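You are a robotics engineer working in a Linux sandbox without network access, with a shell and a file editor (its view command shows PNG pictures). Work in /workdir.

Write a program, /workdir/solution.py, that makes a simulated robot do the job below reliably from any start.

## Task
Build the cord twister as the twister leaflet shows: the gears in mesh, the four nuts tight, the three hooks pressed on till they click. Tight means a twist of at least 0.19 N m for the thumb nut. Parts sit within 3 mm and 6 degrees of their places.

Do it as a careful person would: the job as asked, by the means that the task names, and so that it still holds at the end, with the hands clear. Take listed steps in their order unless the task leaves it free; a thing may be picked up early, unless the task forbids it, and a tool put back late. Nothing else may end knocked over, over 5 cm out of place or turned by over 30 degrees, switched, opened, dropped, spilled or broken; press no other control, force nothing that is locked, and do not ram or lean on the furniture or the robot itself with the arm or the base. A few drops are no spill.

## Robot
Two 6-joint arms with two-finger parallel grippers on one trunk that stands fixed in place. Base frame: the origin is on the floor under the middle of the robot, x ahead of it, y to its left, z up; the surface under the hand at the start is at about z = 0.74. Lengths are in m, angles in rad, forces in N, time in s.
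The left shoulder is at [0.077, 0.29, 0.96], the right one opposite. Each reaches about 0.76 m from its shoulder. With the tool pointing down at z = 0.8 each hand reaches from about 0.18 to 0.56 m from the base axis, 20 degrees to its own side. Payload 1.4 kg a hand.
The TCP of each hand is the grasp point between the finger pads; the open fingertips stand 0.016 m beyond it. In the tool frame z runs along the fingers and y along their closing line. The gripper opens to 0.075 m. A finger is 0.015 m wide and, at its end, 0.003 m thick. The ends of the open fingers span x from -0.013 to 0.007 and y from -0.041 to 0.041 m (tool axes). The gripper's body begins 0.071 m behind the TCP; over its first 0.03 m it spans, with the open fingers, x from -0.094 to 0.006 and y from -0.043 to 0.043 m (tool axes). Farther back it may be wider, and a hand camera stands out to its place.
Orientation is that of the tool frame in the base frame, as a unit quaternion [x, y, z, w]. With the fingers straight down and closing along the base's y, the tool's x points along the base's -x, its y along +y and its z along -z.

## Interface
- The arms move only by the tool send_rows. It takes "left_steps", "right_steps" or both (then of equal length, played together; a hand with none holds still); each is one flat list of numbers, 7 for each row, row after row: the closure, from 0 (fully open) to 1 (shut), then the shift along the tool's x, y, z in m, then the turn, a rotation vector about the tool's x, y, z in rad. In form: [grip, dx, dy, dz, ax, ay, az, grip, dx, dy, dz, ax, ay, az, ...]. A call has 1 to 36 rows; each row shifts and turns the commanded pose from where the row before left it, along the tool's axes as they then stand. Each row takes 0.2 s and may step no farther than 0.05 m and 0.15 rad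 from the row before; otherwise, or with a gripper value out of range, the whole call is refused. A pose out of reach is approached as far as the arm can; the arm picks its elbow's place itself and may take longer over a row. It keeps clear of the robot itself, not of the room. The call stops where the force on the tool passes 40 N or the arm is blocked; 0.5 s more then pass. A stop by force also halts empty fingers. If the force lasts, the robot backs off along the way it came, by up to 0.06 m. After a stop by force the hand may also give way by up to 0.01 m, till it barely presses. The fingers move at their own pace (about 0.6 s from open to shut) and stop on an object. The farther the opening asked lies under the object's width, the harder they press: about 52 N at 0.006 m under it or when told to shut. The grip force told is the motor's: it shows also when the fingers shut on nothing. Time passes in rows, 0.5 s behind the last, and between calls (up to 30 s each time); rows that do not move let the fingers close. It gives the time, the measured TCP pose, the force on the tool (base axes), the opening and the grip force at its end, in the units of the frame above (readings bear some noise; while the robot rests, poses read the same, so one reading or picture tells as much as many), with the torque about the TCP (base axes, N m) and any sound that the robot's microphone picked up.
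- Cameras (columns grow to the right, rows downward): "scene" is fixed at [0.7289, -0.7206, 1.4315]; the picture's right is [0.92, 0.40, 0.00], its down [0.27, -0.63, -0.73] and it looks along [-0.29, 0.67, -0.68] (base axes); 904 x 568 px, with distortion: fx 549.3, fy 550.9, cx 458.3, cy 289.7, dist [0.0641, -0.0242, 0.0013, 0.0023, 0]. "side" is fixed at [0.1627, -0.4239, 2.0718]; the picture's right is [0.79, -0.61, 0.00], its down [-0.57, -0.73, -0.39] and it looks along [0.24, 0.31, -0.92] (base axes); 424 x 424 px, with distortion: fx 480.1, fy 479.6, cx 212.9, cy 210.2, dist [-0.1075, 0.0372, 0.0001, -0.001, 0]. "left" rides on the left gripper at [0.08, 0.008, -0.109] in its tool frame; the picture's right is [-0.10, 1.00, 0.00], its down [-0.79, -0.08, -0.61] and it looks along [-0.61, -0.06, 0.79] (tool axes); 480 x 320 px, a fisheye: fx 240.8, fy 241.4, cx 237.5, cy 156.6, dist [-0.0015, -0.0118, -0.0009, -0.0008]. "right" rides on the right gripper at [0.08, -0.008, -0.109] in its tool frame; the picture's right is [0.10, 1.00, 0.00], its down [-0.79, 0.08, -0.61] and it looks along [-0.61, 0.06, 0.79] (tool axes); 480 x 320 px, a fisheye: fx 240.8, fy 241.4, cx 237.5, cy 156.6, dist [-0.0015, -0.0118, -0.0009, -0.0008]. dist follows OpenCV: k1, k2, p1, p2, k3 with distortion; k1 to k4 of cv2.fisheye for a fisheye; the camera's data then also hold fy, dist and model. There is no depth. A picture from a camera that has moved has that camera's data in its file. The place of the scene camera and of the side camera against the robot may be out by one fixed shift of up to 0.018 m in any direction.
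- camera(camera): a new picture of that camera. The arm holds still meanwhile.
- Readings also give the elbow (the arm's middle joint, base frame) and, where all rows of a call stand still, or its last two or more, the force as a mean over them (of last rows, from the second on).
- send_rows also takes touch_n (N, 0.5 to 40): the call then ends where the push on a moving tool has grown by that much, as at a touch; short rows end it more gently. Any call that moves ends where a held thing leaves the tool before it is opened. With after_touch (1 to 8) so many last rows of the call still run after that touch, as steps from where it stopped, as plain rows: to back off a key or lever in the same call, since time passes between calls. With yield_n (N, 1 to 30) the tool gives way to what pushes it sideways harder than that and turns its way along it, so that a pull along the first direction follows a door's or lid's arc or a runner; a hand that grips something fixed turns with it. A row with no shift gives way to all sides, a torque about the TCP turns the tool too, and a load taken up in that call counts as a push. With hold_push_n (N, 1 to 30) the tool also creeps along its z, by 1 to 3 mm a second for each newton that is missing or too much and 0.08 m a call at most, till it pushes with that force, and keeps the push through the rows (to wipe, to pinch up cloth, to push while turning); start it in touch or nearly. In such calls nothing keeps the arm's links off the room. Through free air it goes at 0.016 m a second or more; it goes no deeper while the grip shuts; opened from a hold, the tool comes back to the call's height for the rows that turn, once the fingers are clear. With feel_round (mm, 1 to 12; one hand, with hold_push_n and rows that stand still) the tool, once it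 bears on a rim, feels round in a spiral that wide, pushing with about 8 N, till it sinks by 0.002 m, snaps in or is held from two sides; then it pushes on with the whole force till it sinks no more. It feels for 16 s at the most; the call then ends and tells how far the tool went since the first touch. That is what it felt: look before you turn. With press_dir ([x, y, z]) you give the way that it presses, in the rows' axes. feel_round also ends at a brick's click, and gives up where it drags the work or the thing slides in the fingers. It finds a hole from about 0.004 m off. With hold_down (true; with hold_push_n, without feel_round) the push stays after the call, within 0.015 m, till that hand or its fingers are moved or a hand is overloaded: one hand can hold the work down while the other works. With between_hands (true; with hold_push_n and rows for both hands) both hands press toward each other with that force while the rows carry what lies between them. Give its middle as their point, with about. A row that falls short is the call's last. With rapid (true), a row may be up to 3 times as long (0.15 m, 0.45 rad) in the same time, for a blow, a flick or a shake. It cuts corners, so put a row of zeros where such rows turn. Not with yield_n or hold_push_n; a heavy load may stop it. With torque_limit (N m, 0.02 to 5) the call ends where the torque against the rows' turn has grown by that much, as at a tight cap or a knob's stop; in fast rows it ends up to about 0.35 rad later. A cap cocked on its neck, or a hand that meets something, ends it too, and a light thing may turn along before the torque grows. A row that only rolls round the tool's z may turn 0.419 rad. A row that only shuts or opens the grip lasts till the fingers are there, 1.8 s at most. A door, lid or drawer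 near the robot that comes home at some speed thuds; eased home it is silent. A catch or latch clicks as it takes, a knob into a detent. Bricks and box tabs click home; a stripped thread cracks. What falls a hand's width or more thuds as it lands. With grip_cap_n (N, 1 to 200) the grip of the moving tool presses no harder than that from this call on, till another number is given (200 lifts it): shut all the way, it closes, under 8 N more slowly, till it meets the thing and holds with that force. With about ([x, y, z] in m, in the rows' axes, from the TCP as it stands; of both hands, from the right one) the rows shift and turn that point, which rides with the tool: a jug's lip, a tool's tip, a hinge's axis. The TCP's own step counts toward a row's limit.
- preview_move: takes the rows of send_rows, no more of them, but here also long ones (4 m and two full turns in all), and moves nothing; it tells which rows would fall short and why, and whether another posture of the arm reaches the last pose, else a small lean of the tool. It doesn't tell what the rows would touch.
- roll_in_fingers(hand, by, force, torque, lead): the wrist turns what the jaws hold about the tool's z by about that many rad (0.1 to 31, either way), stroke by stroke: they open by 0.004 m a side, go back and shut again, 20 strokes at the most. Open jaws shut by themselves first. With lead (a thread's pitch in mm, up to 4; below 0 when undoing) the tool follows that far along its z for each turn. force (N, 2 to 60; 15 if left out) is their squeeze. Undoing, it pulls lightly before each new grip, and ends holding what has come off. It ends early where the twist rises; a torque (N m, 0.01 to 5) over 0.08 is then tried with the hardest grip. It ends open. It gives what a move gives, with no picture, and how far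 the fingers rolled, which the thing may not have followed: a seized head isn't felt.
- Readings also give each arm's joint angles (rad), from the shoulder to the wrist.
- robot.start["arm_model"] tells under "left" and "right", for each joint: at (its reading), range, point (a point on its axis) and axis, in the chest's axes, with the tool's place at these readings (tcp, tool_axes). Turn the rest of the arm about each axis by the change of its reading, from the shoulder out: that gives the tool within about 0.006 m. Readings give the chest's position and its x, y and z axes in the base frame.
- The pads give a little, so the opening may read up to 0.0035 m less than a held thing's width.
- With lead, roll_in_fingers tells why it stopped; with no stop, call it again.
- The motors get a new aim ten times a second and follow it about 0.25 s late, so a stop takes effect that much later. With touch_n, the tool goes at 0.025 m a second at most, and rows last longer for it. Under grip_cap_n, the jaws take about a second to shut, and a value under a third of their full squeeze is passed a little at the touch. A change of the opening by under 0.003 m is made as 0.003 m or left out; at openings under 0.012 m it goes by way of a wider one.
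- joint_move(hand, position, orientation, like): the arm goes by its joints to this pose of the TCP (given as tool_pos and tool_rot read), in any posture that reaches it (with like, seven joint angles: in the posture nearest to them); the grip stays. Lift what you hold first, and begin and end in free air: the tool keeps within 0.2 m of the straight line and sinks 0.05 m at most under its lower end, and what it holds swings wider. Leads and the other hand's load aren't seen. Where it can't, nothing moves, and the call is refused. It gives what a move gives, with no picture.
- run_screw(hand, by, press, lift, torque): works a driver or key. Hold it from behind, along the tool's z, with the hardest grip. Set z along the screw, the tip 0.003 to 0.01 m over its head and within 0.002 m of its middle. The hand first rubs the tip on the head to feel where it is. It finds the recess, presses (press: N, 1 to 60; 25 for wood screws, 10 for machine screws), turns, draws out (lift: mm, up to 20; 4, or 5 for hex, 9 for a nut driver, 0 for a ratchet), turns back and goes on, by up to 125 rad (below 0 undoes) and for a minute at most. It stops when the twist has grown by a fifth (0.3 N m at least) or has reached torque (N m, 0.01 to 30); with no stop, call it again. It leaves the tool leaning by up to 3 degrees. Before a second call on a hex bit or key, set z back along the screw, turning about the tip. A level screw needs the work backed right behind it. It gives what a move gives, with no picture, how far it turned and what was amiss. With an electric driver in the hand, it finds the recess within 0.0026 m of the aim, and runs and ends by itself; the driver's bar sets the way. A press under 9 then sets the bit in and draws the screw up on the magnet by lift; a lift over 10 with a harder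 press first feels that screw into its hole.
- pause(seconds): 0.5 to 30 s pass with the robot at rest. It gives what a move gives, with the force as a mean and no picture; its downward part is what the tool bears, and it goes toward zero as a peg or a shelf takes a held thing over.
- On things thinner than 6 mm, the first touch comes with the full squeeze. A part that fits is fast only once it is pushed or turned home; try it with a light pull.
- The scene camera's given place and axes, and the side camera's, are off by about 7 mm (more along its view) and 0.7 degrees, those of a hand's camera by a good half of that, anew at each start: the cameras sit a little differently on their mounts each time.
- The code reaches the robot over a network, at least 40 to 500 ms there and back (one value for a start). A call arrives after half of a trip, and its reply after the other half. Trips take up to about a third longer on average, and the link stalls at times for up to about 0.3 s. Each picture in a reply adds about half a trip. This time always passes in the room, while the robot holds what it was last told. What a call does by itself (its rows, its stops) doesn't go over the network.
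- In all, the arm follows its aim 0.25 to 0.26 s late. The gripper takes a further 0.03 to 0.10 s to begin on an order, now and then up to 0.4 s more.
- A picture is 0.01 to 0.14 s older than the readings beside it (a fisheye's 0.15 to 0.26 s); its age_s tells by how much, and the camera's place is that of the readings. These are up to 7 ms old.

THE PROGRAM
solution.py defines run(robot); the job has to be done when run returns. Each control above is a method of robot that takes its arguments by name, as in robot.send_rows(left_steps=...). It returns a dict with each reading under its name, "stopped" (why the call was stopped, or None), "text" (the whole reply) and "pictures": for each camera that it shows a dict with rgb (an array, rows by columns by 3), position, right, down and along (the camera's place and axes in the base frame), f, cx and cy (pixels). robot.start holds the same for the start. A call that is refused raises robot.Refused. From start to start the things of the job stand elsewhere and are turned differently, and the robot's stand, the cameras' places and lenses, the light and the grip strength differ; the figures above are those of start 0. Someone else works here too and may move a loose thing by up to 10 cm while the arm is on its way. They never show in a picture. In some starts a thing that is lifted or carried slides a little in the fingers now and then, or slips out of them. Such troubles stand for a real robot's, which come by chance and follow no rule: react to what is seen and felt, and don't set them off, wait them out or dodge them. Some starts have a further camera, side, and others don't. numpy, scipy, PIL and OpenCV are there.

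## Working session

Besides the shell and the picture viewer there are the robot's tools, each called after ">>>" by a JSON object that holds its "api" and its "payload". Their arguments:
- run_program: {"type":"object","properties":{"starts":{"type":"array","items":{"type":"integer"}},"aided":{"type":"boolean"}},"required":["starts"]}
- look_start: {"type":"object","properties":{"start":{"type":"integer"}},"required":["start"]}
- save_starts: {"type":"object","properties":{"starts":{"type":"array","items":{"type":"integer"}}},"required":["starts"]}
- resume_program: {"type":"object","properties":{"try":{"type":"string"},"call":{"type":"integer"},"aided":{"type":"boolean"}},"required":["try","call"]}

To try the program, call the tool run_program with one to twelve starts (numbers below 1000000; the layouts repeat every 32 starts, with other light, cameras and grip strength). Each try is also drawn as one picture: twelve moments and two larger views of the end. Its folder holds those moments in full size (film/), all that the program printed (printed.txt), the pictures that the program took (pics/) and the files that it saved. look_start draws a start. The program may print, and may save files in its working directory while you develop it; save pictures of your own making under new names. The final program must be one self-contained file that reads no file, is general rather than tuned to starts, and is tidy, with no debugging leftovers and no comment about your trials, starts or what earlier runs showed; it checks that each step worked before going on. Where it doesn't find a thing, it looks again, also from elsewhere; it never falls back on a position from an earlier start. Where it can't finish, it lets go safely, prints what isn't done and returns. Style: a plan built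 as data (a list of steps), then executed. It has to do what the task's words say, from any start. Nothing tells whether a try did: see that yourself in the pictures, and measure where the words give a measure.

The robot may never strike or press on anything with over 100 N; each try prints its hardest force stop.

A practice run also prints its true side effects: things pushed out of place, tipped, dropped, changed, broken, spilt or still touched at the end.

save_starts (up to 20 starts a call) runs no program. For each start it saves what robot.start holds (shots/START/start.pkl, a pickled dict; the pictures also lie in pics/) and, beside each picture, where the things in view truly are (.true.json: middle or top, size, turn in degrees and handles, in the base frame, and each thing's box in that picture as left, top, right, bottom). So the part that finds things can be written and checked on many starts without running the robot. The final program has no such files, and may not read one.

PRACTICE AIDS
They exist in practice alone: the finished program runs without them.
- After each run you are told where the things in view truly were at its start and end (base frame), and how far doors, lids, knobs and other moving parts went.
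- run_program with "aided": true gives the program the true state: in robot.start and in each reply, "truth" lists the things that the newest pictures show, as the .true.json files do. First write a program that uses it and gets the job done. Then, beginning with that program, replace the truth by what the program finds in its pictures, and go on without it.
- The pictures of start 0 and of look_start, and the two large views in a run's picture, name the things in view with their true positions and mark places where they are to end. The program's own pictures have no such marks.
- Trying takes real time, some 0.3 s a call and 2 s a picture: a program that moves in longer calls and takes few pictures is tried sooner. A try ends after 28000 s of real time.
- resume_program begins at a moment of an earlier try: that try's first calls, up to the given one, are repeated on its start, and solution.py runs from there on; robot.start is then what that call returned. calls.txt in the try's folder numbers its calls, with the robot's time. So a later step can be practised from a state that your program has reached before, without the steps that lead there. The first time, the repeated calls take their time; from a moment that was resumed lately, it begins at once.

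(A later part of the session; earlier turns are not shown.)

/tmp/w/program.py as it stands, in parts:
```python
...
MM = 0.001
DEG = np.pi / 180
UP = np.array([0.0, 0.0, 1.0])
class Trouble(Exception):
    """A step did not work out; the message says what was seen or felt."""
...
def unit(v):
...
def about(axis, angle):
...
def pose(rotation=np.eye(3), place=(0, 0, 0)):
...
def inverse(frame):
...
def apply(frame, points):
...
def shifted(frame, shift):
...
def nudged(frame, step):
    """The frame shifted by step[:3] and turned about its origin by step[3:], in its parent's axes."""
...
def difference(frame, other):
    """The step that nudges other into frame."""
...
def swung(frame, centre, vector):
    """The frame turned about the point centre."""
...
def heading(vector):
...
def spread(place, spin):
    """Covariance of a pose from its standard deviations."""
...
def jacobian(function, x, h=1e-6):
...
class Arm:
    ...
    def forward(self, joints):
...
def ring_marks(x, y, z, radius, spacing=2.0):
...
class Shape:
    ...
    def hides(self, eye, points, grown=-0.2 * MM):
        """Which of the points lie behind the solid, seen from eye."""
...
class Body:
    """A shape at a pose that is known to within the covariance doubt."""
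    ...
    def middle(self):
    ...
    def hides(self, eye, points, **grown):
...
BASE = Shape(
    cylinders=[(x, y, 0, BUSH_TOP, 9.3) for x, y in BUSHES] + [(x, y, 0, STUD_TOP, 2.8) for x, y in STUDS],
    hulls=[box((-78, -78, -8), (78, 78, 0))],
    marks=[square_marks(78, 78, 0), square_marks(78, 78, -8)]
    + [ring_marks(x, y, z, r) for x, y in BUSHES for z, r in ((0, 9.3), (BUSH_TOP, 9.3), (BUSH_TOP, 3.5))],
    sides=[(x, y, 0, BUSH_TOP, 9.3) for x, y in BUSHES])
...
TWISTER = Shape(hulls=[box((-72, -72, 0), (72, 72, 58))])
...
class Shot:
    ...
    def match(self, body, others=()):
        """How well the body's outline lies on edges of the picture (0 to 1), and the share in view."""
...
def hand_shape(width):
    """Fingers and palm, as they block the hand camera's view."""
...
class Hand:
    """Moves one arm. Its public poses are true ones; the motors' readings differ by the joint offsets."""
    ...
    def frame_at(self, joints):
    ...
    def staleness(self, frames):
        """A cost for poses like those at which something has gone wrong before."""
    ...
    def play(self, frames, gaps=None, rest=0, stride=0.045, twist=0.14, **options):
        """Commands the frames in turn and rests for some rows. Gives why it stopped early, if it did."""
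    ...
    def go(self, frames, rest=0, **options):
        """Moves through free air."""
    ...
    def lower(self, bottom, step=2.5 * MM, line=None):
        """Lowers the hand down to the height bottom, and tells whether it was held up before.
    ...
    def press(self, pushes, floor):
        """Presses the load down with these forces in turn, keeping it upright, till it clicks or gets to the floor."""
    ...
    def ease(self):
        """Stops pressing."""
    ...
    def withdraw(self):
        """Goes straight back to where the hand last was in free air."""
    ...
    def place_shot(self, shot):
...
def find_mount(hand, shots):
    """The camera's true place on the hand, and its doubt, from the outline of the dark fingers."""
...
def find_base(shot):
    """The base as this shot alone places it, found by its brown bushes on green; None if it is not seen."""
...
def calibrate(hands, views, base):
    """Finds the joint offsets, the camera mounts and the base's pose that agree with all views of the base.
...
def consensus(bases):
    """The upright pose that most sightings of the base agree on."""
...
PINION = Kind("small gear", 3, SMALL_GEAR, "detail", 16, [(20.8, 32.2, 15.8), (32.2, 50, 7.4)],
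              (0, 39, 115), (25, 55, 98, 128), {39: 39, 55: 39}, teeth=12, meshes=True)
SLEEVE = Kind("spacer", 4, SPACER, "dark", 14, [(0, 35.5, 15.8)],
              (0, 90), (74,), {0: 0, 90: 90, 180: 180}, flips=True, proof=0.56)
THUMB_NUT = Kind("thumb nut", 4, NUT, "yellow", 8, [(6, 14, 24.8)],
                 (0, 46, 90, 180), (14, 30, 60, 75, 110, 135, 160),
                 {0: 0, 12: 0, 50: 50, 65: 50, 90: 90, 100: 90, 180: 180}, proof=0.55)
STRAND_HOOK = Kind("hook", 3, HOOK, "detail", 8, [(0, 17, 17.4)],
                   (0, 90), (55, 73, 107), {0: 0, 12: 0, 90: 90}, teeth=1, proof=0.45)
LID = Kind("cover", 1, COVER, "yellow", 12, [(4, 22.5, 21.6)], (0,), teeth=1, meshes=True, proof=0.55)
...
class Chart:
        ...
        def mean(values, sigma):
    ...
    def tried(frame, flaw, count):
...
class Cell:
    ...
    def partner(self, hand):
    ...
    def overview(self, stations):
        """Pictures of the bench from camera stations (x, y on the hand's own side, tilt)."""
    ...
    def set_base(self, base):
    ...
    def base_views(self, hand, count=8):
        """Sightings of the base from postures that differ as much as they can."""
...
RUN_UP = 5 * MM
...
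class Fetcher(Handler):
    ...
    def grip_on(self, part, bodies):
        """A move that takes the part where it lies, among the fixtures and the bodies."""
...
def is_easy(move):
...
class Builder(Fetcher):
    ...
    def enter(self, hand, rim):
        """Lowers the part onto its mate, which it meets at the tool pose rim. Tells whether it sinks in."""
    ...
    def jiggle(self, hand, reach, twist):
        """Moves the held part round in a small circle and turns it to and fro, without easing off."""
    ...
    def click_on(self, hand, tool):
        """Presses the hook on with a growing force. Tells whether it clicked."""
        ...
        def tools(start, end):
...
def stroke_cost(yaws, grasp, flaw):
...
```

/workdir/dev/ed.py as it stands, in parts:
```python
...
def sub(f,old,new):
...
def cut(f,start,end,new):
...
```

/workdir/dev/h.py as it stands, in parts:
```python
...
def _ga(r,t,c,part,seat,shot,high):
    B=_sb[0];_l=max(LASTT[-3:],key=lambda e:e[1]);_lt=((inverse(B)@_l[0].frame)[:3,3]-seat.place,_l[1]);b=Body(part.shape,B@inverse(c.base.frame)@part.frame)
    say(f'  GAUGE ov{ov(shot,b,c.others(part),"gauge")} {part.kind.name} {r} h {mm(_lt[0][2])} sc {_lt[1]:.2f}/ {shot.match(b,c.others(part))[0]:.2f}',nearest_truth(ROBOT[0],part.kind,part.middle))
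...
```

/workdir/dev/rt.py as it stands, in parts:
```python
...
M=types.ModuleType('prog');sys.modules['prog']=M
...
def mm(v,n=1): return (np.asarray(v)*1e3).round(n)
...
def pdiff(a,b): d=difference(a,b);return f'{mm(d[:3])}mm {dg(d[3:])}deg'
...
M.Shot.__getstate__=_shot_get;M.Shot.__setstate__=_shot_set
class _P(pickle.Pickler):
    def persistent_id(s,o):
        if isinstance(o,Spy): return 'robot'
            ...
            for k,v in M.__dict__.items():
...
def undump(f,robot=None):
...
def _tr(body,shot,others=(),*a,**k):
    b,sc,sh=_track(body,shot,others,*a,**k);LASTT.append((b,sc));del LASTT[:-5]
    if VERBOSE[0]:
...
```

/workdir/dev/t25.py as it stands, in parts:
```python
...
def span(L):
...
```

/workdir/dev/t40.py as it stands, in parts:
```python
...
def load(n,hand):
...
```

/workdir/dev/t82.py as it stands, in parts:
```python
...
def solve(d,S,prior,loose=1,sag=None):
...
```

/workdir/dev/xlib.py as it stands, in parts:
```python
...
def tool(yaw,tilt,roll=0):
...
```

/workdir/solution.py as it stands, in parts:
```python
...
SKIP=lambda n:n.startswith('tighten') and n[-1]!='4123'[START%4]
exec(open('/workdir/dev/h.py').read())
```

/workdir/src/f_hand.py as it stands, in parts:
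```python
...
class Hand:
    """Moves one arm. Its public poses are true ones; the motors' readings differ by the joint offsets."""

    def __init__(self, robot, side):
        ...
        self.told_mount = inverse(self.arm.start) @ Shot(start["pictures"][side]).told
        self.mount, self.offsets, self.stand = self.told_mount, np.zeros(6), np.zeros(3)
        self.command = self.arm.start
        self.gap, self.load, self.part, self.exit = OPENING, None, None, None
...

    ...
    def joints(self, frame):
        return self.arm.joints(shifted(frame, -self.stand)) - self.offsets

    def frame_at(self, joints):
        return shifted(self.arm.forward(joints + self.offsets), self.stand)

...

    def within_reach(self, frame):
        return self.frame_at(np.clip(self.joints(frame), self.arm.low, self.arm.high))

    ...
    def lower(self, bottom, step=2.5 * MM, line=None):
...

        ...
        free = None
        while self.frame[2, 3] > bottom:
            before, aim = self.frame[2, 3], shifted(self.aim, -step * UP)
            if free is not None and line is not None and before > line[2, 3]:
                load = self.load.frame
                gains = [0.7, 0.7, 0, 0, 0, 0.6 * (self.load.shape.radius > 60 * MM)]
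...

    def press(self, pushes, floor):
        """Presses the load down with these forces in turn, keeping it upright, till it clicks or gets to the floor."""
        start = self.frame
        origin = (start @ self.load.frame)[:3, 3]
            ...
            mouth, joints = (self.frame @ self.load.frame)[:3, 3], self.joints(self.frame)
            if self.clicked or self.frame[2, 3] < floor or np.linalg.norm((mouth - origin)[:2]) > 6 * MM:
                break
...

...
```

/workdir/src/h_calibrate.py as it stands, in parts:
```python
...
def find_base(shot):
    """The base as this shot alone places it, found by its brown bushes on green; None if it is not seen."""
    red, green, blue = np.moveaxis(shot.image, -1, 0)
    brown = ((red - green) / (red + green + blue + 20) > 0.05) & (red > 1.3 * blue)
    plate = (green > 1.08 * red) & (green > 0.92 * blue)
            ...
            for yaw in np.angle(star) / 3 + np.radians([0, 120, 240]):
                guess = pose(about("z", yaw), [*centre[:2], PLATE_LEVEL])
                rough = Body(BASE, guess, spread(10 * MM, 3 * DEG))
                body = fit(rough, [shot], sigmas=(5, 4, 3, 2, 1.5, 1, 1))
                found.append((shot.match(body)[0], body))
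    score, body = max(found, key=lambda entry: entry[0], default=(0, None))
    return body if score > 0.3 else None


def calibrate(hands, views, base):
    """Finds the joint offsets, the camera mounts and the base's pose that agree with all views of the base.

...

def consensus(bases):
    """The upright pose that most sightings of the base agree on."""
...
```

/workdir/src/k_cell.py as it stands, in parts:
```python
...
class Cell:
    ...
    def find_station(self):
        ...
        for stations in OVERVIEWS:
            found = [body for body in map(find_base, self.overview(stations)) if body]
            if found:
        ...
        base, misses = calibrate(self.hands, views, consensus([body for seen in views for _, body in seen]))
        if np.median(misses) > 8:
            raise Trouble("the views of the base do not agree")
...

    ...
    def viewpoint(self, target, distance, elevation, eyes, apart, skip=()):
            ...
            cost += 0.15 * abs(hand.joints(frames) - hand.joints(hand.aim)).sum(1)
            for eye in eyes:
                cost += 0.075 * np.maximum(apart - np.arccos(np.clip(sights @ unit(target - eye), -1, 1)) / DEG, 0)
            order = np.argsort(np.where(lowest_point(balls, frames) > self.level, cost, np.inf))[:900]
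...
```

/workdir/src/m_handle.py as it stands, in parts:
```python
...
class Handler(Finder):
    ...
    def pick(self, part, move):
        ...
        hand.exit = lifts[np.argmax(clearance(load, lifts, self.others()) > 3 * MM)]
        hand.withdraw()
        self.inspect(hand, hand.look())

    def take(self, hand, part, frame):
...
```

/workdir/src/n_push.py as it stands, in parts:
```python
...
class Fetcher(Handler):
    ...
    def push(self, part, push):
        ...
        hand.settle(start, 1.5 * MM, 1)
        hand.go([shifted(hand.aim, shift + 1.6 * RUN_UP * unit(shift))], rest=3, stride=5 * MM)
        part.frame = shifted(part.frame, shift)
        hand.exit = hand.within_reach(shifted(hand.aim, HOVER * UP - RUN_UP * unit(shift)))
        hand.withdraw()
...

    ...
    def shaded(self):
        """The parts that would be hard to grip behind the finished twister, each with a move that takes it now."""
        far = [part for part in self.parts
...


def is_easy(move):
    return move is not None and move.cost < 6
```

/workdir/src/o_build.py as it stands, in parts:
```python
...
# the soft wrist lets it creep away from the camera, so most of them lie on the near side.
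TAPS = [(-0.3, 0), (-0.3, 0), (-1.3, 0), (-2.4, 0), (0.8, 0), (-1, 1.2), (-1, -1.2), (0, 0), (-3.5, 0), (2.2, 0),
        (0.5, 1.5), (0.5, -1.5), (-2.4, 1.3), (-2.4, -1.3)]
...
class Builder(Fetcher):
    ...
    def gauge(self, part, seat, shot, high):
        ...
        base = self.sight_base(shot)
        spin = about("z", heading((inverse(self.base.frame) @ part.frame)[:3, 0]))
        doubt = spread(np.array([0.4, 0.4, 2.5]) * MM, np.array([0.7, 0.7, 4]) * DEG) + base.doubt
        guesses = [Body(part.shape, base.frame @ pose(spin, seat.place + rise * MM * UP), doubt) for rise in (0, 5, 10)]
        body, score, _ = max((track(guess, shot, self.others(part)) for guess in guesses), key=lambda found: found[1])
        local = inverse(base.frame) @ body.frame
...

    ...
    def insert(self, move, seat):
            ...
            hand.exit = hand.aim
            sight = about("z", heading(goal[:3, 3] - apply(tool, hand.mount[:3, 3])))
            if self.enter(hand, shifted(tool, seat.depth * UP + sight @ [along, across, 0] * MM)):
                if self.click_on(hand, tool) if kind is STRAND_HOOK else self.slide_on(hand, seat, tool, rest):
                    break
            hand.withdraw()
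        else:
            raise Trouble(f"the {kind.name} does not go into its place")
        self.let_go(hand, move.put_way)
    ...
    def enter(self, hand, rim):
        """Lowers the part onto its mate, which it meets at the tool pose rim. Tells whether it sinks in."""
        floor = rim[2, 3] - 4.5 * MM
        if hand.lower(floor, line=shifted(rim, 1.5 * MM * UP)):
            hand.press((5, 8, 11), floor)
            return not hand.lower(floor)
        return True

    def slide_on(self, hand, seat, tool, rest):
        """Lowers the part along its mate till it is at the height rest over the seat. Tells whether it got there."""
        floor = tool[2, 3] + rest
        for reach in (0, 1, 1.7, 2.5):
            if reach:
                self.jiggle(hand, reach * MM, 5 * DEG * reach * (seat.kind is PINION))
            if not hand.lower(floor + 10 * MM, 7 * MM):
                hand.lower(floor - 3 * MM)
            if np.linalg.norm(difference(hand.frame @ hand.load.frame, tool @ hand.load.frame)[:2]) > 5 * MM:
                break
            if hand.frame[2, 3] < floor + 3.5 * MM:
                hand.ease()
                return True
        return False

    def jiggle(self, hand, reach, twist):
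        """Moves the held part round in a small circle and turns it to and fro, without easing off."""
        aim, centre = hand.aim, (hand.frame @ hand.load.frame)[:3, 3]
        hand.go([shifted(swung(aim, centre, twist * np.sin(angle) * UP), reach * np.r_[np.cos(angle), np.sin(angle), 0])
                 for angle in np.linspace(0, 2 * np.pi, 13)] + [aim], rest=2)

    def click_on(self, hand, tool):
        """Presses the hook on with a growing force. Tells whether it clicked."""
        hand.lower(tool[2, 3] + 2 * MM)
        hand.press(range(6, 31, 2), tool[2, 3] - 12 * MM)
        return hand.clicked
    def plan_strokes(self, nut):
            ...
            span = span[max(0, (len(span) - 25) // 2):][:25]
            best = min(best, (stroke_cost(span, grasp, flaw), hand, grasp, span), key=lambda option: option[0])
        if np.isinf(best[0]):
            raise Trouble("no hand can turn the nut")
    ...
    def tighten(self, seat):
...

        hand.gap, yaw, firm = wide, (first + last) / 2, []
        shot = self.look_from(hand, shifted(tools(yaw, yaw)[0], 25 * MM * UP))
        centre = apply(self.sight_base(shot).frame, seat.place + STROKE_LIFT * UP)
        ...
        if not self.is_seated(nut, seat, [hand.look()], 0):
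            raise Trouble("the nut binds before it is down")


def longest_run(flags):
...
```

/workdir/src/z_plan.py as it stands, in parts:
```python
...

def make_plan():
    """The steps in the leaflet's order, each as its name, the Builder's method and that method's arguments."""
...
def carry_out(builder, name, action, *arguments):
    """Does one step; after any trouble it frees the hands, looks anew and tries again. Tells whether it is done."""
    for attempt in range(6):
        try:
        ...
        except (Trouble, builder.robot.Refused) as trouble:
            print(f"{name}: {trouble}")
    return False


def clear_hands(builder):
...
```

```bash
cd /workdir && grep -h "touch_n" runs/*/log.txt | grep -i "stop\|touch " | head -3 | cut -c1-600; grep -rl "touch_n" runs/*/printed.txt runs/*/calls.txt 2>/dev/null | head -5; cat dev/off.py
```

```text
#45 t=62.3 send_rows l 7 {'touch_n': 4} p=[419.9 499.4 756.8] F=[-0.3, -1.2, 1.1] T=[0.0, -0.02, -0.01] w=0.0 g=41.5 left joints allow a turn about the tool's z of: [1.92, -2.269] | stopped in row 6 (left hand): the force on the tool changed by as much as was asked; the commanded pose now lies on the row's line, as far along as the tool got
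#105 t=143.2 send_rows l 8 {'touch_n': 4} p=[658.3 499.1 774.8] F=[-3.8, -0.8, 0.4] T=[0.04, -0.04, -0.01] w=0.0 g=41.6 left joints allow a turn about the tool's z of: [2.094, -2.094] | stopped in row 2 (left hand): the force on the tool changed by as much as was asked; the commanded pose now lies on the row's line, as far along as the tool got
import os;os.makedirs('/tmp/w',exist_ok=True);os.chdir('/tmp/w')
exec(open('/workdir/dev/rt.py').read())
def upright_crop(s,c,half,n=200,gamma=.75):
    w=unit(c-s.eye);r=unit(np.cross(w,UP));d=np.cross(w,r)
    xs=np.linspace(-half,half,n);Y,X=np.meshgrid(xs,xs,indexing='ij')
    im=s.sample(s.pixels(c+X[...,None]*r+Y[...,None]*d),s.rgb,cv2.INTER_CUBIC)[:,:,::-1].copy()
    im=(255*(im/255.)**gamma).astype(np.uint8)
    cv2.putText(im,'%d'%np.degrees(np.arcsin(-w[2])),(2,12),0,.4,(0,255,255));return im
```

```bash
cd /workdir && cat > /tmp/e1.py <<'E'
exec(open('/workdir/dev/ed.py').read())
# ---- 1 calibration
sub('f_hand','''        self.mount, self.offsets, self.stand = self.told_mount, np.zeros(6), np.zeros(3)
''','''        self.mount, self.offsets, self.stand, self.stretch = self.told_mount, np.zeros(6), pose(), pose()
''')
sub('f_hand','''    """Moves one arm. Its public poses are true ones; the motors' readings differ by the joint offsets."""
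''','''    """Moves one arm. Its public poses are true ones.

    The motors' readings differ from them by the joint offsets, the pose of the arm's stand and the tool's stretch.
    """
''')
sub('f_hand','return self.arm.joints(shifted(frame, -self.stand)) - self.offsets','return self.arm.joints(inverse(self.stand) @ frame @ inverse(self.stretch)) - self.offsets')
sub('f_hand','return shifted(self.arm.forward(joints + self.offsets), self.stand)','return self.stand @ self.arm.forward(joints + self.offsets) @ self.stretch')
cut('h_cal','def calibrate(','def consensus(','''def calibrate(hands, views):
    """Finds the errors of the arms, the camera mounts and the base's pose that agree with all views of the base.

    views are pairs of a shot and the base's pose and doubt as that shot placed it.
    """
    base = consensus([body for _, body in views])
    records = [(shot.hand, shot.hand.arm.joints(shot.reading), inverse(shot.frame) @ body.frame,
                np.linalg.cholesky(np.linalg.inv(body.doubt + spread(0.5 * MM, 0.12 * DEG))).T)
               for shot, body in views if abs(difference(body.frame, base.frame)[5]) < 20 * DEG]
    mounts = [find_mount(hand, [shot for shot, _ in views if shot.hand is hand]) for hand in hands]

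    def adopt(x):
        for hand, (mount, _), own in zip(hands, mounts, x[4:].reshape(2, -1)):
            hand.offsets, hand.stand = own[:6], swung(pose(place=own[8:11]), hand.arm.root, [*own[6:8], 0])
            hand.stretch, hand.mount = pose(place=own[11] * UP), nudged(mount, own[12:])
        return nudged(base.frame, [*x[:3], 0, 0, x[3]])

    def view_misses(x):
        frame = adopt(x)
        return np.array([weight @ difference(hand.frame_at(joints) @ hand.mount @ seen, frame)
                         for hand, joints, seen, weight in records])

    arm_doubt = np.diag(np.r_[np.radians([0.6, 0.8, 0.8, 2.5, 2.5, 2.5, 0.3, 0.8]), np.array([8, 2, 1, 4]) * MM] ** 2)
    known = np.linalg.inv(block_diag(np.diag(np.r_[0.1, 0.1, 0.3 * MM, 1] ** 2),
                                     arm_doubt, mounts[0][1], arm_doubt, mounts[1][1]))
    x = np.zeros(len(known))
    for strictness in [0.5] * 8 + [1] * 2:
        misses, slopes = jacobian(view_misses, x)
        weights = (1 + (misses ** 2).sum(1) / 16) ** -strictness
        x = x - np.linalg.solve(known + np.einsum("v,vij,vik->jk", weights, slopes, slopes),
                                known @ x + np.einsum("v,vij,vi->j", weights, slopes, misses))
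    return Body(BASE, adopt(x), spread(0.7 * MM, 0.15 * DEG)), np.linalg.norm(view_misses(x), axis=1)


''')
cut('k_cell','''            found = [body for body in map(find_base''','''        if np.median(misses) > 8''','''            views = [(shot, body) for shot in self.overview(stations) for body in [find_base(shot)] if body]
            if views:
                break
        else:
            raise Trouble("the base is nowhere to be seen")
        self.set_base(consensus([body for _, body in views]))
        base, misses = calibrate(self.hands, views + self.base_views(self.hands[1]) + self.base_views(self.hands[0]))
''')
# ---- 7 force caps
sub('f_hand','''        while self.frame[2, 3] > bottom:
            before, aim =''','''        while self.frame[2, 3] > bottom:
            if self.force[2] > 16:
                return True
            before, aim =''')
sub('f_hand','''    def press(self, pushes, floor):
        """Presses the load down with these forces in turn, keeping it upright, till it clicks or gets to the floor."""
''','''    def press(self, pushes, floor, creep):
        """Presses the load down with these forces in turn, keeping it upright.

        It ends where the load clicks, has crept aside by so much, or the hand gets to the height floor.
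        """
''')
sub('f_hand','np.linalg.norm((mouth - origin)[:2]) > 6 * MM:','self.drift(start) > creep:')
sub('f_hand','''    def within_reach(self, frame):''','''    def drift(self, frame):
        """How far the load is beside where the tool pose frame has it."""
        return np.linalg.norm(difference(self.frame @ self.load.frame, frame @ self.load.frame)[:2])

    def hidden_share(self, sights):
        """For each line of sight, how much of the load's outline the fingers hide."""
        ways, index = np.unique(np.round(8 * sights @ self.frame[:3, :3]), axis=0, return_inverse=True)
        points, fingers = apply(self.load.frame, self.load.shape.marks[::3, :3]), hand_shape(self.width)
        shares = [fingers.hides(eye, points[~self.load.hides(eye, points)], grown=1.5 * MM).mean()
                  for eye in self.load.middle - 0.2 * unit(ways)]
        return np.array(shares)[index.ravel()]

    def within_reach(self, frame):''')
sub('k_cell','''            for eye in eyes:
''','''            if self.partner(hand).busy:
                cost -= 2.5 * np.log(1.05 - self.partner(hand).hidden_share(sights))
            for eye in eyes:
''')
sub('n_push','''        hand.go([shifted(hand.aim, shift + 1.6 * RUN_UP * unit(shift))], rest=3, stride=5 * MM)
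        part.frame = shifted(part.frame, shift)
''','''        if hand.play([shifted(hand.aim, shift + 1.6 * RUN_UP * unit(shift))], rest=3, stride=5 * MM, touch_n=20):
            shift = unit(shift) * max(difference(hand.frame, start)[:3] @ unit(shift) - RUN_UP, MM)
        part.frame = shifted(part.frame, shift)
''')
# ---- 6
cut('n_push','''        """The parts that would be hard to grip behind''','''def is_easy''','''        """The parts that would be hard to grip when their turn comes, each with a move that takes it now."""
        far = [part for part in self.parts
               if part.kind in (SLEEVE, THUMB_NUT, STRAND_HOOK) and part.middle[0] > self.base.frame[0, 3]]
        twister, cover = [Body(TWISTER, self.base.frame)], [part for part in self.parts if part.kind is LID]
        return [(part, self.grip_on(part, [other for other in self.parts if other is not part]))
                for part in far if not is_easy(self.grip_on(part, twister + cover * (part.kind is SLEEVE)))]


''')
# ---- 2,3
cut('o_build','TAPS = [','TIGHT =','''TAPS = [(-0.3, 0), (-0.3, 0), (-1.3, 0), (0.8, 0), (-2.4, 0), (-1, 1.2), (-1, -1.2), (2.2, 0), (-3.5, 0)]
# By how many mm a nut seems nearer than it is to the camera of a hand that leans by 45 degrees.
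NUT_BIAS = 1.4
''')
sub('o_build','''        spin = about("z", heading((inverse(self.base.frame) @ part.frame)[:3, 0]))
        doubt = spread(np.array([0.4, 0.4, 2.5]) * MM, np.array([0.7, 0.7, 4]) * DEG) + base.doubt
        guesses = [Body(part.shape, base.frame @ pose(spin, seat.place + rise * MM * UP), doubt) for rise in (0, 5, 10)]
''','''        spin, teeth = heading((inverse(self.base.frame) @ part.frame)[:3, 0]), part.kind.teeth
        twists = np.array([0, -1, 1]) * 2 * np.pi / (3 * teeth) if teeth > 1 else [0]
        doubt = spread(np.array([0.4, 0.4, 2.5]) * MM, np.array([0.7, 0.7, 4]) * DEG) + base.doubt
        guesses = [Body(part.shape, base.frame @ pose(about("z", spin + twist), seat.place + rise * MM * UP), doubt)
                   for rise in (0, 5, 10) for twist in twists]
''')
cut('o_build','''            sight = about("z", heading(goal[:3, 3]''','''            hand.withdraw()
        else:
            raise Trouble(f"the {kind.name} does not go''','''            sight = about("z", heading(goal[:3, 3] - apply(tool, hand.mount[:3, 3])))
            along -= (kind is THUMB_NUT) * NUT_BIAS * 2 * tool[2, 0] * tool[2, 2]
            tap = shifted(tool, sight @ [along, across, 0] * MM)
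            if self.enter(hand, shifted(tap, seat.depth * UP)):
                if self.click_on(hand, tool) if kind is STRAND_HOOK else self.slide_on(hand, seat, tap, rest):
                    break
''')
cut('o_build','''        floor = rim[2, 3] - 4.5 * MM
''','''    def jiggle(''','''        floor = rim[2, 3] - 4.5 * MM
        if not hand.lower(floor, line=shifted(rim, 1.5 * MM * UP)):
            return True
        hand.press((5, 8, 11), floor, 3 * MM)
        if hand.frame[2, 3] > floor and hand.drift(rim) > 4 * MM:
            return False
        if hand.part.kind is PINION and hand.lower(floor):
            self.jiggle(hand, 0, 12 * DEG)
        return not hand.lower(floor)

    def slide_on(self, hand, seat, tool, rest):
        """Lowers the part along its mate to the height rest over the seat. Tells whether it may be let go.

        It also may if it binds only when it is well on its mate, since it then slides home by itself.
        """
        floor, slack = tool[2, 3] + rest, (2 if seat.thread else 3.5) * MM
        for reach in (0, 1, 1.7, 2.5):
            if reach:
                self.jiggle(hand, reach * MM, 5 * DEG * reach * (seat.kind is PINION))
            if not hand.lower(floor + 10 * MM, 7 * MM):
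                hand.lower(floor - 3 * MM)
            if hand.drift(tool) > 5 * MM or hand.frame[2, 3] < floor + slack:
                break
        if hand.drift(tool) > 5 * MM or hand.frame[2, 3] > max(floor + slack, tool[2, 3] + seat.depth - 15 * MM):
            return False
        hand.ease()
        return True

''')
sub('o_build','hand.press(range(6, 31, 2), tool[2, 3] - 12 * MM)','hand.press(range(6, 31, 2), tool[2, 3] - 12 * MM, 6 * MM)')
# ---- 5
sub('o_build','''            best = min(best, (stroke_cost(span, grasp, flaw), hand, grasp, span), key=lambda option: option[0])
''','''            cost = stroke_cost(span, grasp, flaw) + hand.staleness(frames[np.isin(yaws, span[:1])] @ grasp).sum()
            best = min(best, (cost, hand, grasp, span), key=lambda option: option[0])
''')
sub('o_build','''        hand.gap, yaw, firm = wide, (first + last) / 2, []
''','''        hand.gap, yaw, firm = wide, first, []
        hand.tried += tools(yaw, yaw)
''')
sub('o_build','''            raise Trouble("the nut binds before it is down")
''','''            raise Trouble("the nut binds before it is down")
        hand.tried.pop()
''')
# ---- 8
sub('z_plan','''def make_plan():''','''# How often a step is tried, and the time after which none is tried again.
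ATTEMPTS, TIME_LIMIT = 8, 7200


def make_plan():''')
sub('z_plan','for attempt in range(6):','for attempt in range(ATTEMPTS):')
sub('z_plan','''            print(f"{name}: {trouble}")
''','''            print(f"{name}: {trouble}")
        if attempt and max(hand.reply["time"] for hand in builder.hands) > TIME_LIMIT:
            break
''')
# harness shim for older pickles
sub('dev/rt.py','''class _P(pickle.Pickler):''','''def _hand_set(s,d):
    s.__dict__.update(d)
    if np.ndim(s.stand)==1: s.stand=M.pose(place=s.stand);s.stretch=M.pose()
M.Hand.__setstate__=_hand_set
class _P(pickle.Pickler):''')
sub('dev/rt.py','del LASTT[:-5]','del LASTT[:-9]')
sub('dev/h.py','max(LASTT[-3:],','max(LASTT[-9 if part.kind.teeth>1 else -3:],')
E
python /tmp/e1.py; python dev/chk.py; cat dev/t73.py
```

```text
undefined {}
unused []
self.x undefined set()
attrs unused set()
long [1293, 1724, 1900, 2512] lines 2541
exec(open('/workdir/dev/off.py').read())
import glob
ims=[]
for f in sys.argv[1:]:
    c,side,seat,base,shot=undump('/workdir/runs/'+f)
    n=int(f[-7:-4]);load,kind,own,others,T=undump('/workdir/runs/'+f.replace('cc/','ins/')[:-7]+f'{n-1:03d}.pkl')
    h=[h for h in c.hands if h.side==side][0]
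    for s in (own,shot):
        g=Body(BASE,c.base.frame,spread(1.5*MM,.3*DEG));held=h.held()
        b,sc,sh=track(g,s,c.others(c.base)+held);print(f,sc,sh,pdiff(b.frame,g.frame))
        ims.append(cv2.resize(draw(s,[b]+held,3,c.others(c.base),centre=apply(c.base.frame,[0,0,.02]),half=110,gamma=.75),(520,520)))
cv2.imwrite('/workdir/v/m.png',np.hstack(ims))
```

```bash
cd /workdir && cat > dev/t90.py <<'E'
exec(open('/workdir/dev/off.py').read())
D={**undump('/workdir/dev/calseta.pkl'),**undump('/workdir/dev/calsetb.pkl')}
def ev(c,base,d):
    E={'ins':[],'id':[]}
    for r in d['rec']:
        if r['tag'] in E:
            h=c.hands[r['side']=='right'];F=h.frame_at(r['q']);e=difference(F@h.mount@r['seen'],base)
            E[r['tag']].append(np.linalg.norm(e[:3]+np.cross(e[3:],F[:3,3]-base[:3,3])))
    return {k:(mm(np.sqrt(np.mean(np.square(v)))),mm(max(v))) for k,v in E.items() if v}
for s in sys.argv[1:]:
    c=undump(f'/workdir/runs/039_start{s}/cp_1.pkl');old=ev(c,c.base.frame,D[s])
    for h in c.hands: h.mount,h.offsets,h.stand=h.told_mount,np.zeros(6),pose()
    for sh in c.survey: sh.hand.place_shot(sh)
    views=[(sh,b) for sh in c.survey for b in [find_base(sh)] if b]
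    t=time.process_time();base,miss=calibrate(c.hands,views)
    print(s,len(views),len(miss),f'{time.process_time()-t:.1f}s','med',np.median(miss).round(1),'max',miss.max().round(1),'old',*old.values(),'new',*ev(c,base.frame,D[s]).values(),'stretch',[mm(h.stretch[2,3]) for h in c.hands],'dbase',pdiff(base.frame,c.base.frame),flush=True)
E
(python dev/t90.py 33 37 41 44 54 55 > /tmp/a.txt 2>&1 &) ; python dev/t90.py 56 59 60 62 38 > /tmp/b.txt 2>&1; sleep 8; cat /tmp/a.txt /tmp/b.txt | sed 's/np.float64//g'; ls runs | grep ^039
```

```text
33 21 20 1.8s med 1.6 max 3.3 old ((2.9), (5.6)) ((3.9), (7.8)) new ((2.7), (5.2)) ((2.7), (5.9)) stretch [(-3.6), (-4.0)] dbase [-1.9 -0.9  0.1]mm [ 0.   0.  -0.2]deg
37 19 19 1.7s med 1.7 max 4.5 old ((2.2), (3.5)) ((3.5), (6.0)) new ((1.1), (2.1)) ((2.4), (4.2)) stretch [(-4.5), (-2.9)] dbase [-2.1 -0.7  0.2]mm [ 0.   0.  -0.2]deg
41 20 20 1.8s med 3.4 max 33.9 old ((5.1), (9.6)) ((5.4), (10.3)) new ((6.6), (12.8)) ((8.1), (14.7)) stretch [(-6.9), (-3.1)] dbase [-6.7  3.2  0.1]mm [0.  0.  0.1]deg
Traceback (most recent call last):
  File "/workdir/dev/t90.py", line 11, in <module>
    c=undump(f'/workdir/runs/039_start{s}/cp_1.pkl');old=ev(c,c.base.frame,D[s])
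  File "<string>", line 53, in undump
FileNotFoundError: [Errno 2] No such file or directory: '/workdir/runs/039_start44/cp_1.pkl'
56 20 20 1.7s med 1.6 max 6.9 old ((3.1), (8.9)) ((3.6), (6.6)) new ((2.6), (8.6)) ((2.8), (5.2)) stretch [(-3.9), (-3.6)] dbase [-1.7 -0.7  0.1]mm [ 0.   0.  -0.1]deg
59 20 20 1.8s med 3.0 max 35.8 old ((4.2), (11.9)) ((4.2), (8.0)) new ((5.0), (13.1)) ((5.0), (9.0)) stretch [(-2.6), (-0.3)] dbase [-2.5  0.4  0. ]mm [0.  0.  0.1]deg
60 19 19 1.7s med 1.8 max 3.8 old ((3.0), (7.5)) ((2.9), (5.7)) new ((3.1), (8.1)) ((2.4), (4.4)) stretch [(-3.4), (-4.7)] dbase [-2.3 -1.   0.1]mm [0.  0.  0.1]deg
62 19 19 1.7s med 2.0 max 4.2 old ((2.1), (3.3)) ((3.5), (9.5)) new ((1.8), (2.9)) ((2.8), (7.6)) stretch [(-3.7), (-3.2)] dbase [-1.3 -0.7  0.1]mm [ 0.   0.  -0.1]deg
38 19 19 1.6s med 1.8 max 4.0 old ((2.6), (5.1)) ((3.1), (7.2)) new ((2.1), (4.0)) ((1.9), (3.4)) stretch [(-4.3), (-5.4)] dbase [-2.8 -1.3  0.2]mm [ 0.   0.  -0.2]deg
039_start33
039_start37
039_start38
039_start41
039_start50
039_start54
039_start55
039_start56
039_start59
039_start60
039_start62
```

```bash
cd /workdir && cat > dev/t91.py <<'E'
exec(open('/workdir/dev/t90.py').read().split('for s in sys.argv')[0])
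for s in sys.argv[1:]:
    c=undump(f'/workdir/runs/039_start{s}/cp_1.pkl')
    for h in c.hands: h.mount,h.offsets,h.stand=h.told_mount,np.zeros(6),pose()
    for it in range(3):
        for sh in c.survey: sh.hand.place_shot(sh)
        views=[(sh,b) for sh in c.survey for b in [find_base(sh)] if b]
        print(' sc',[f'{sh.hand.side[0]}{sh.match(b)[0]:.2f}' for sh,b in views]);print(' tilt',np.array([dg(np.arccos(b.frame[2,2])) for sh,b in views]));print(' yaw',np.array([dg(heading(b.frame[:3,0])) for sh,b in views]))
        base,miss=calibrate(c.hands,views)
        print(s,miss.round(1),*ev(c,base.frame,D[s]).values(),[dg(h.offsets) for h in c.hands],[pdiff(h.stand,pose()) for h in c.hands],[pdiff(h.mount,h.told_mount) for h in c.hands])
E
(python dev/t91.py 59 > /tmp/a.txt 2>&1 &) ; python dev/t91.py 41 > /tmp/b.txt 2>&1; sleep 3; cat /tmp/a.txt /tmp/b.txt | sed "s/np.float64//g; s/  */ /g; s/'//g; s/array//g"
```

```text
 sc [l0.85, l0.76, r0.80, r0.58, r0.41, r0.91, r0.62, r0.52, r0.76, r0.60, r0.87, r0.55, l0.86, l0.91, l0.84, l0.81, l0.87, l0.82, l0.88, l0.87]
 tilt [3.7 3.3 4.5 1. 1.4 5.1 3.8 4.8 6.2 1.8 4.6 4.8 4. 3.5 3.9 3.9 3.5 3.6 3.6 3.6]
 yaw [-0.4 -0.2 -2.9 -4.3 -2.6 -2.8 -3.1 -3.4 -1.7 -3. -1.8 -2.3 -0.7 -1.2 -1. -0.9 -0.2 -0.9 -0.8 -0.8]
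59 [ 1.8 3.1 1.8 11.9 35.8 5.2 4.9 9.7 4.6 19. 8.1 24.7 1.2 1.8 0.9 3. 1.4 2.4 2.6 1.1] ((5.0), (13.1)) ((5.0), (9.0)) [([ 0.1, 1.6, -0.6, 3.2, 1.6, -0.9]), ([ 0.4, -0.4, -0.6, -3.4, -0.3, -3.1])] [[22.5 0.7 -1.4]mm [ 0.1 -0.8 0. ]deg, [-20.4 2.2 1.4]mm [0.1 0.6 0. ]deg] [[-9.2 1.6 10. ]mm [ 0. -0.5 0.3]deg, [-3.9 -0.1 -1.9]mm [ 0.5 -0.2 -0.2]deg]
 sc [l0.85, l0.79, r0.79, r0.79, r0.86, r0.90, r0.88, r0.85, r0.76, r0.91, r0.88, r0.84, l0.87, l0.91, l0.83, l0.81, l0.87, l0.83, l0.88, l0.87]
 tilt [0.5 0.3 0.4 1.3 1. 1.4 1.3 1. 0.9 1.4 1.3 1.7 0.2 0.4 0.1 0.4 0.1 0.2 0.3 0.1]
 yaw [0.5 0.7 0.7 0.5 0.9 0.8 0.6 0.7 0.9 0.7 0.7 0.8 0.5 0.5 0.6 0.5 0.5 0.3 0.5 0.4]
59 [1.7 3.2 1.6 3.4 1.4 1.8 1.6 2.9 2.1 5.7 2.5 2.5 1.2 1.8 0.9 3. 1.3 2.5 2.6 1.1] ((3.2), (10.7)) ((2.5), (5.6)) [([ 0.1, 1.6, -0.6, 3.2, 1.6, -0.9]), ([ 0.7, 0.4, -0.2, -4.1, -0.8, -2.8])] [[25.1 0. -1.3]mm [ 0.1 -0.8 0. ]deg, [-4.1 -0.7 -1. ]mm [-0.1 -0.5 0. ]deg] [[-9.2 1.6 10. ]mm [ 0. -0.5 0.3]deg, [-4. -0.4 -2. ]mm [ 0.4 -0.2 -0.3]deg]
 sc [l0.85, l0.79, r0.79, r0.79, r0.86, r0.91, r0.88, r0.85, r0.76, r0.91, r0.88, r0.84, l0.87, l0.91, l0.84, l0.81, l0.87, l0.83, l0.88, l0.87]
 tilt [0.5 0.3 0.4 0.2 0.2 0.1 0.1 0.2 0.1 0.5 0.2 0.4 0.2 0.4 0.1 0.4 0.1 0.2 0.3 0.1]
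 yaw [0.6 0.7 0.6 0.4 0.5 0.6 0.4 0.5 0.7 0.5 0.4 0.6 0.6 0.6 0.6 0.5 0.5 0.3 0.5 0.4]
59 [1.7 3.2 1.6 3.4 1.5 1.7 1.5 2.9 2.1 5.7 2.5 2.5 1.2 1.8 0.9 3. 1.3 2.5 2.6 1.1] ((3.2), (10.7)) ((2.5), (5.6)) [([ 0.1, 1.6, -0.6, 3.2, 1.6, -0.9]), ([ 0.7, 0.4, -0.2, -4.1, -0.9, -2.8])] [[25.1 0. -1.3]mm [ 0.1 -0.8 0. ]deg, [-4. -0.8 -1. ]mm [-0.1 -0.5 0. ]deg] [[-9.2 1.6 10. ]mm [ 0. -0.5 0.3]deg, [-4. -0.4 -2. ]mm [ 0.4 -0.2 -0.3]deg]
 sc [l0.55, r0.77, r0.86, r0.87, r0.90, r0.93, r0.86, r0.89, r0.89, r0.76, r0.86, r0.81, l0.78, l0.42, l0.59, l0.52, l0.85, l0.60, l0.40, l0.85]
 tilt [7.2 1.6 3.1 2.5 4. 3.6 2.9 1.9 3.2 4.4 2.9 1.6 5.5 3.9 5.8 3.4 5.1 5.8 5.9 5.7]
 yaw [1.8 3.9 3.5 3.3 3. 2.9 3.5 2.3 2.8 2.9 2.4 2.8 0.3 1. 0.4 1.2 0.2 1.1 1.1 0.4]
41 [15.6 2.9 1. 2.9 3.9 0.7 1.7 2. 1.7 2.7 1.8 2.7 9.3 20.4 13.4 7.2 6.1 12. 33.9 9.6] ((6.6), (12.8)) ((8.1), (14.7)) [([-0.2, 0.5, -1.8, -2.4, -1.6, -0.9]), ([-0.3, 0.8, 0.2, 1.9, 1.1, 3.1])] [[-23.3 -0.9 2.1]mm [-0.2 0.9 0. ]deg, [18.6 -5.4 -1.5]mm [-0.2 -0.6 0. ]deg] [[-0.4 -3.2 -0.4]mm [-0.4 0.1 -0.2]deg, [1.6 3.7 2.2]mm [ 0.1 -0.1 -0.1]deg]
 sc [l0.81, r0.78, r0.87, r0.87, r0.90, r0.93, r0.86, r0.89, r0.89, r0.73, r0.86, r0.82, l0.78, l0.87, l0.87, l0.91, l0.86, l0.61, l0.87, l0.85]
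 tilt [2.6 0.5 0.3 0.2 0.4 0. 0.2 0.2 0.1 0.1 0.2 0.2 2. 3. 3. 3.6 1.2 3.3 2.8 2.4]
 yaw [ 0.9 0.4 0.3 0.2 0.2 0.5 0.4 0.2 0.3 0.4 0.4 -0. 0.7 0.5 0.8 0.4 0.4 1.7 0.7 0.7]
41 [ 3.1 2.9 1.2 3. 3.9 0.8 1.7 1.9 1.7 2.6 1.9 2.5 3. 2.7 1.1 2.1 1.7 21. 1.1 2.8] ((2.0), (3.5)) ((2.1), (3.3)) [([ 0.5, 0.8, -0.6, -5.3, -2.6, 0.9]), ([-1.3, 0.9, 0.1, 1.9, 1.1, 3.1])] [[-6.9 -1.4 0.5]mm [-0.1 -0.4 0. ]deg, [24.3 -3.4 -1.3]mm [-0.1 -0.6 0. ]deg] [[-0.3 -2.7 -0.4]mm [-0.3 0.1 -0. ]deg, [1.6 3.7 2.2]mm [ 0.1 -0.1 -0.1]deg]
 sc [l0.81, r0.78, r0.87, r0.88, r0.90, r0.93, r0.86, r0.89, r0.89, r0.73, r0.86, r0.82, l0.78, l0.87, l0.86, l0.91, l0.85, l0.86, l0.87, l0.85]
 tilt [0.2 0.5 0.2 0.2 0.4 0.1 0.2 0.2 0.1 0.1 0.2 0.2 0.3 0.3 0.2 0.4 0. 0.1 0.2 0. ]
 yaw [-0.6 -0.7 -0.8 -0.9 -0.9 -0.6 -0.7 -0.9 -0.8 -0.6 -0.7 -1.1 -0.6 -0.8 -0.7 -0.8 -0.8 -1.1 -0.7 -0.9]
41 [3.5 2.9 1.2 3. 3.9 0.8 1.8 1.9 1.7 2.6 1.9 2.5 3.1 2.6 1.3 1.9 1.5 3.1 1.5 2.5] ((2.0), (3.6)) ((2.1), (3.4)) [([ 0.5, 0.8, -0.5, -5.3, -2.6, 0.9]), ([-1.4, 0.9, 0.1, 1.9, 1.1, 3.1])] [[-6.2 -1.8 0.5]mm [-0.2 -0.5 0. ]deg, [24.3 -3.2 -1.3]mm [-0.1 -0.6 0. ]deg] [[-0.4 -2.8 -0.5]mm [-0.3 0.1 -0. ]deg, [1.6 3.7 2.2]mm [ 0.1 -0.1 -0.1]deg]
```

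```bash
cd /workdir && cat > /tmp/e2.py <<'E'
exec(open('/workdir/dev/ed.py').read())
sub('h_cal','''                guess = pose(about("z", yaw), [*centre[:2], PLATE_LEVEL])
                rough = Body(BASE, guess, spread(10 * MM, 3 * DEG))
                body = fit(rough, [shot], sigmas=(5, 4, 3, 2, 1.5, 1, 1))
                found.append((shot.match(body)[0], body))
    score, body = max(found, key=lambda entry: entry[0], default=(0, None))
    return body if score > 0.3 else None
''','''                found.append(matched(pose(about("z", yaw), [*centre[:2], PLATE_LEVEL])))
    score, body = max(found, key=lambda entry: entry[0], default=(0, None))
    if 0 < score < 0.7:
        leans = 4 * DEG * ring_marks(0, 0, 0, 1)[::2, :3]
        found += [matched(swung(body.frame, body.frame[:3, 3], lean)) for lean in [0 * UP, *leans]]
        score, body = max(found, key=lambda entry: entry[0])
    return body if score > 0.3 else None
''')
sub('h_cal','''    red, green, blue = np.moveaxis(shot.image, -1, 0)
''','''    def matched(guess):
        body = fit(Body(BASE, guess, spread(10 * MM, 3 * DEG)), [shot], sigmas=(5, 4, 3, 2, 1.5, 1, 1))
        return shot.match(body)[0], body

    red, green, blue = np.moveaxis(shot.image, -1, 0)
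''')
E
python /tmp/e2.py; sed -i 's/for it in range(3)/for it in range(2)/' dev/t91.py
(python dev/t91.py 59 > /tmp/a.txt 2>&1 &) ; python dev/t91.py 41 > /tmp/b.txt 2>&1; sleep 3; cat /tmp/a.txt /tmp/b.txt | sed "s/np.float64//g; s/  */ /g; s/'//g; s/array//g" | grep -v yaw | cut -c1-260
```

```text
 sc [l0.85, l0.76, r0.80, r0.79, r0.54, r0.91, r0.88, r0.85, r0.76, r0.92, r0.87, r0.55, l0.86, l0.91, l0.84, l0.81, l0.87, l0.82, l0.88, l0.87]
 tilt [3.7 3.3 4.5 4.9 5.4 5.1 4. 5.2 6.2 6.4 4.6 5. 4. 3.5 3.9 3.9 3.5 3.6 3.6 3.6]
59 [ 1.8 3.1 2.1 3. 11.7 1.8 1.7 2.9 2. 5.5 1.5 29.6 1.2 1.8 0.9 2.9 1.4 2.4 2.6 1.1] ((3.3), (10.8)) ((2.5), (5.3)) [([ 0. , 1.6, -0.6, 3.2, 1.6, -0.9]), ([ 0.7, 0.3, -0.2, -4.1, -0.8, -2.8])] [[24.4 0.3 -1.3]mm [ 0.1 -0.8 0. ]deg, [-5.8 -0.9 -1.2]mm [-0.1 -0
 sc [l0.85, l0.79, r0.79, r0.79, r0.86, r0.90, r0.88, r0.85, r0.76, r0.91, r0.88, r0.84, l0.87, l0.91, l0.83, l0.81, l0.87, l0.83, l0.88, l0.87]
 tilt [0.5 0.3 0.3 0.3 0.2 0.1 0.1 0.1 0.1 0.6 0.3 0.5 0.2 0.3 0.1 0.4 0.1 0.2 0.3 0.1]
59 [1.7 3.2 1.6 3.4 1.4 1.8 1.6 2.9 2.1 5.7 2.5 2.4 1.2 1.8 0.9 3. 1.3 2.5 2.6 1.1] ((3.2), (10.7)) ((2.5), (5.6)) [([ 0.1, 1.6, -0.6, 3.2, 1.6, -0.9]), ([ 0.7, 0.4, -0.2, -4.1, -0.8, -2.8])] [[25.2 0. -1.3]mm [ 0.1 -0.8 0. ]deg, [-4. -0.8 -1.1]mm [-0.1 -0.5 0
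 sc [l0.56, r0.77, r0.86, r0.87, r0.90, r0.93, r0.86, r0.89, r0.89, r0.76, r0.86, r0.81, l0.78, l0.87, l0.87, l0.91, l0.85, l0.86, l0.50, l0.85]
 tilt [ 7.5 1.6 3.1 2.5 4. 3.6 2.9 1.9 3.2 4.4 2.9 1.6 5.5 5.7 5.8 5.8 5.1 5.6 10.7 5.7]
41 [21.2 2.8 1.1 3. 3.9 0.9 1.8 1.9 1.7 2.6 1.9 2.5 3.4 2.5 1.7 1.4 1.5 2.2 33.3 1.8] ((2.1), (4.0)) ((2.4), (3.8)) [([ 0.6, 0.5, -0.6, -5.2, -2.4, 1. ]), ([-1.4, 0.9, 0.2, 1.9, 1.1, 3.2])] [[-11.5 -1.4 0.2]mm [-0.1 -0.2 0. ]deg, [24.6 -2.8 -1.3]mm [-0.1 -0.6 
 sc [l0.81, r0.78, r0.87, r0.87, r0.90, r0.93, r0.86, r0.89, r0.89, r0.73, r0.86, r0.82, l0.78, l0.87, l0.86, l0.91, l0.86, l0.86, l0.87, l0.85]
 tilt [0.3 0.5 0.2 0.2 0.4 0.1 0.2 0.2 0.1 0.1 0.2 0.2 0.3 0.3 0.2 0.3 0.1 0.1 0.3 0.2]
41 [3.6 2.9 1.2 3. 3.9 0.9 1.8 1.9 1.7 2.6 1.9 2.5 3.1 2.6 1.3 1.9 1.5 3.1 1.5 2.5] ((2.0), (3.6)) ((2.2), (3.4)) [([ 0.5, 0.8, -0.5, -5.3, -2.6, 0.9]), ([-1.4, 0.9, 0.1, 1.9, 1.1, 3.1])] [[-6.2 -1.8 0.5]mm [-0.2 -0.5 0. ]deg, [24.3 -3.2 -1.3]mm [-0.1 -0.6 0. 
```

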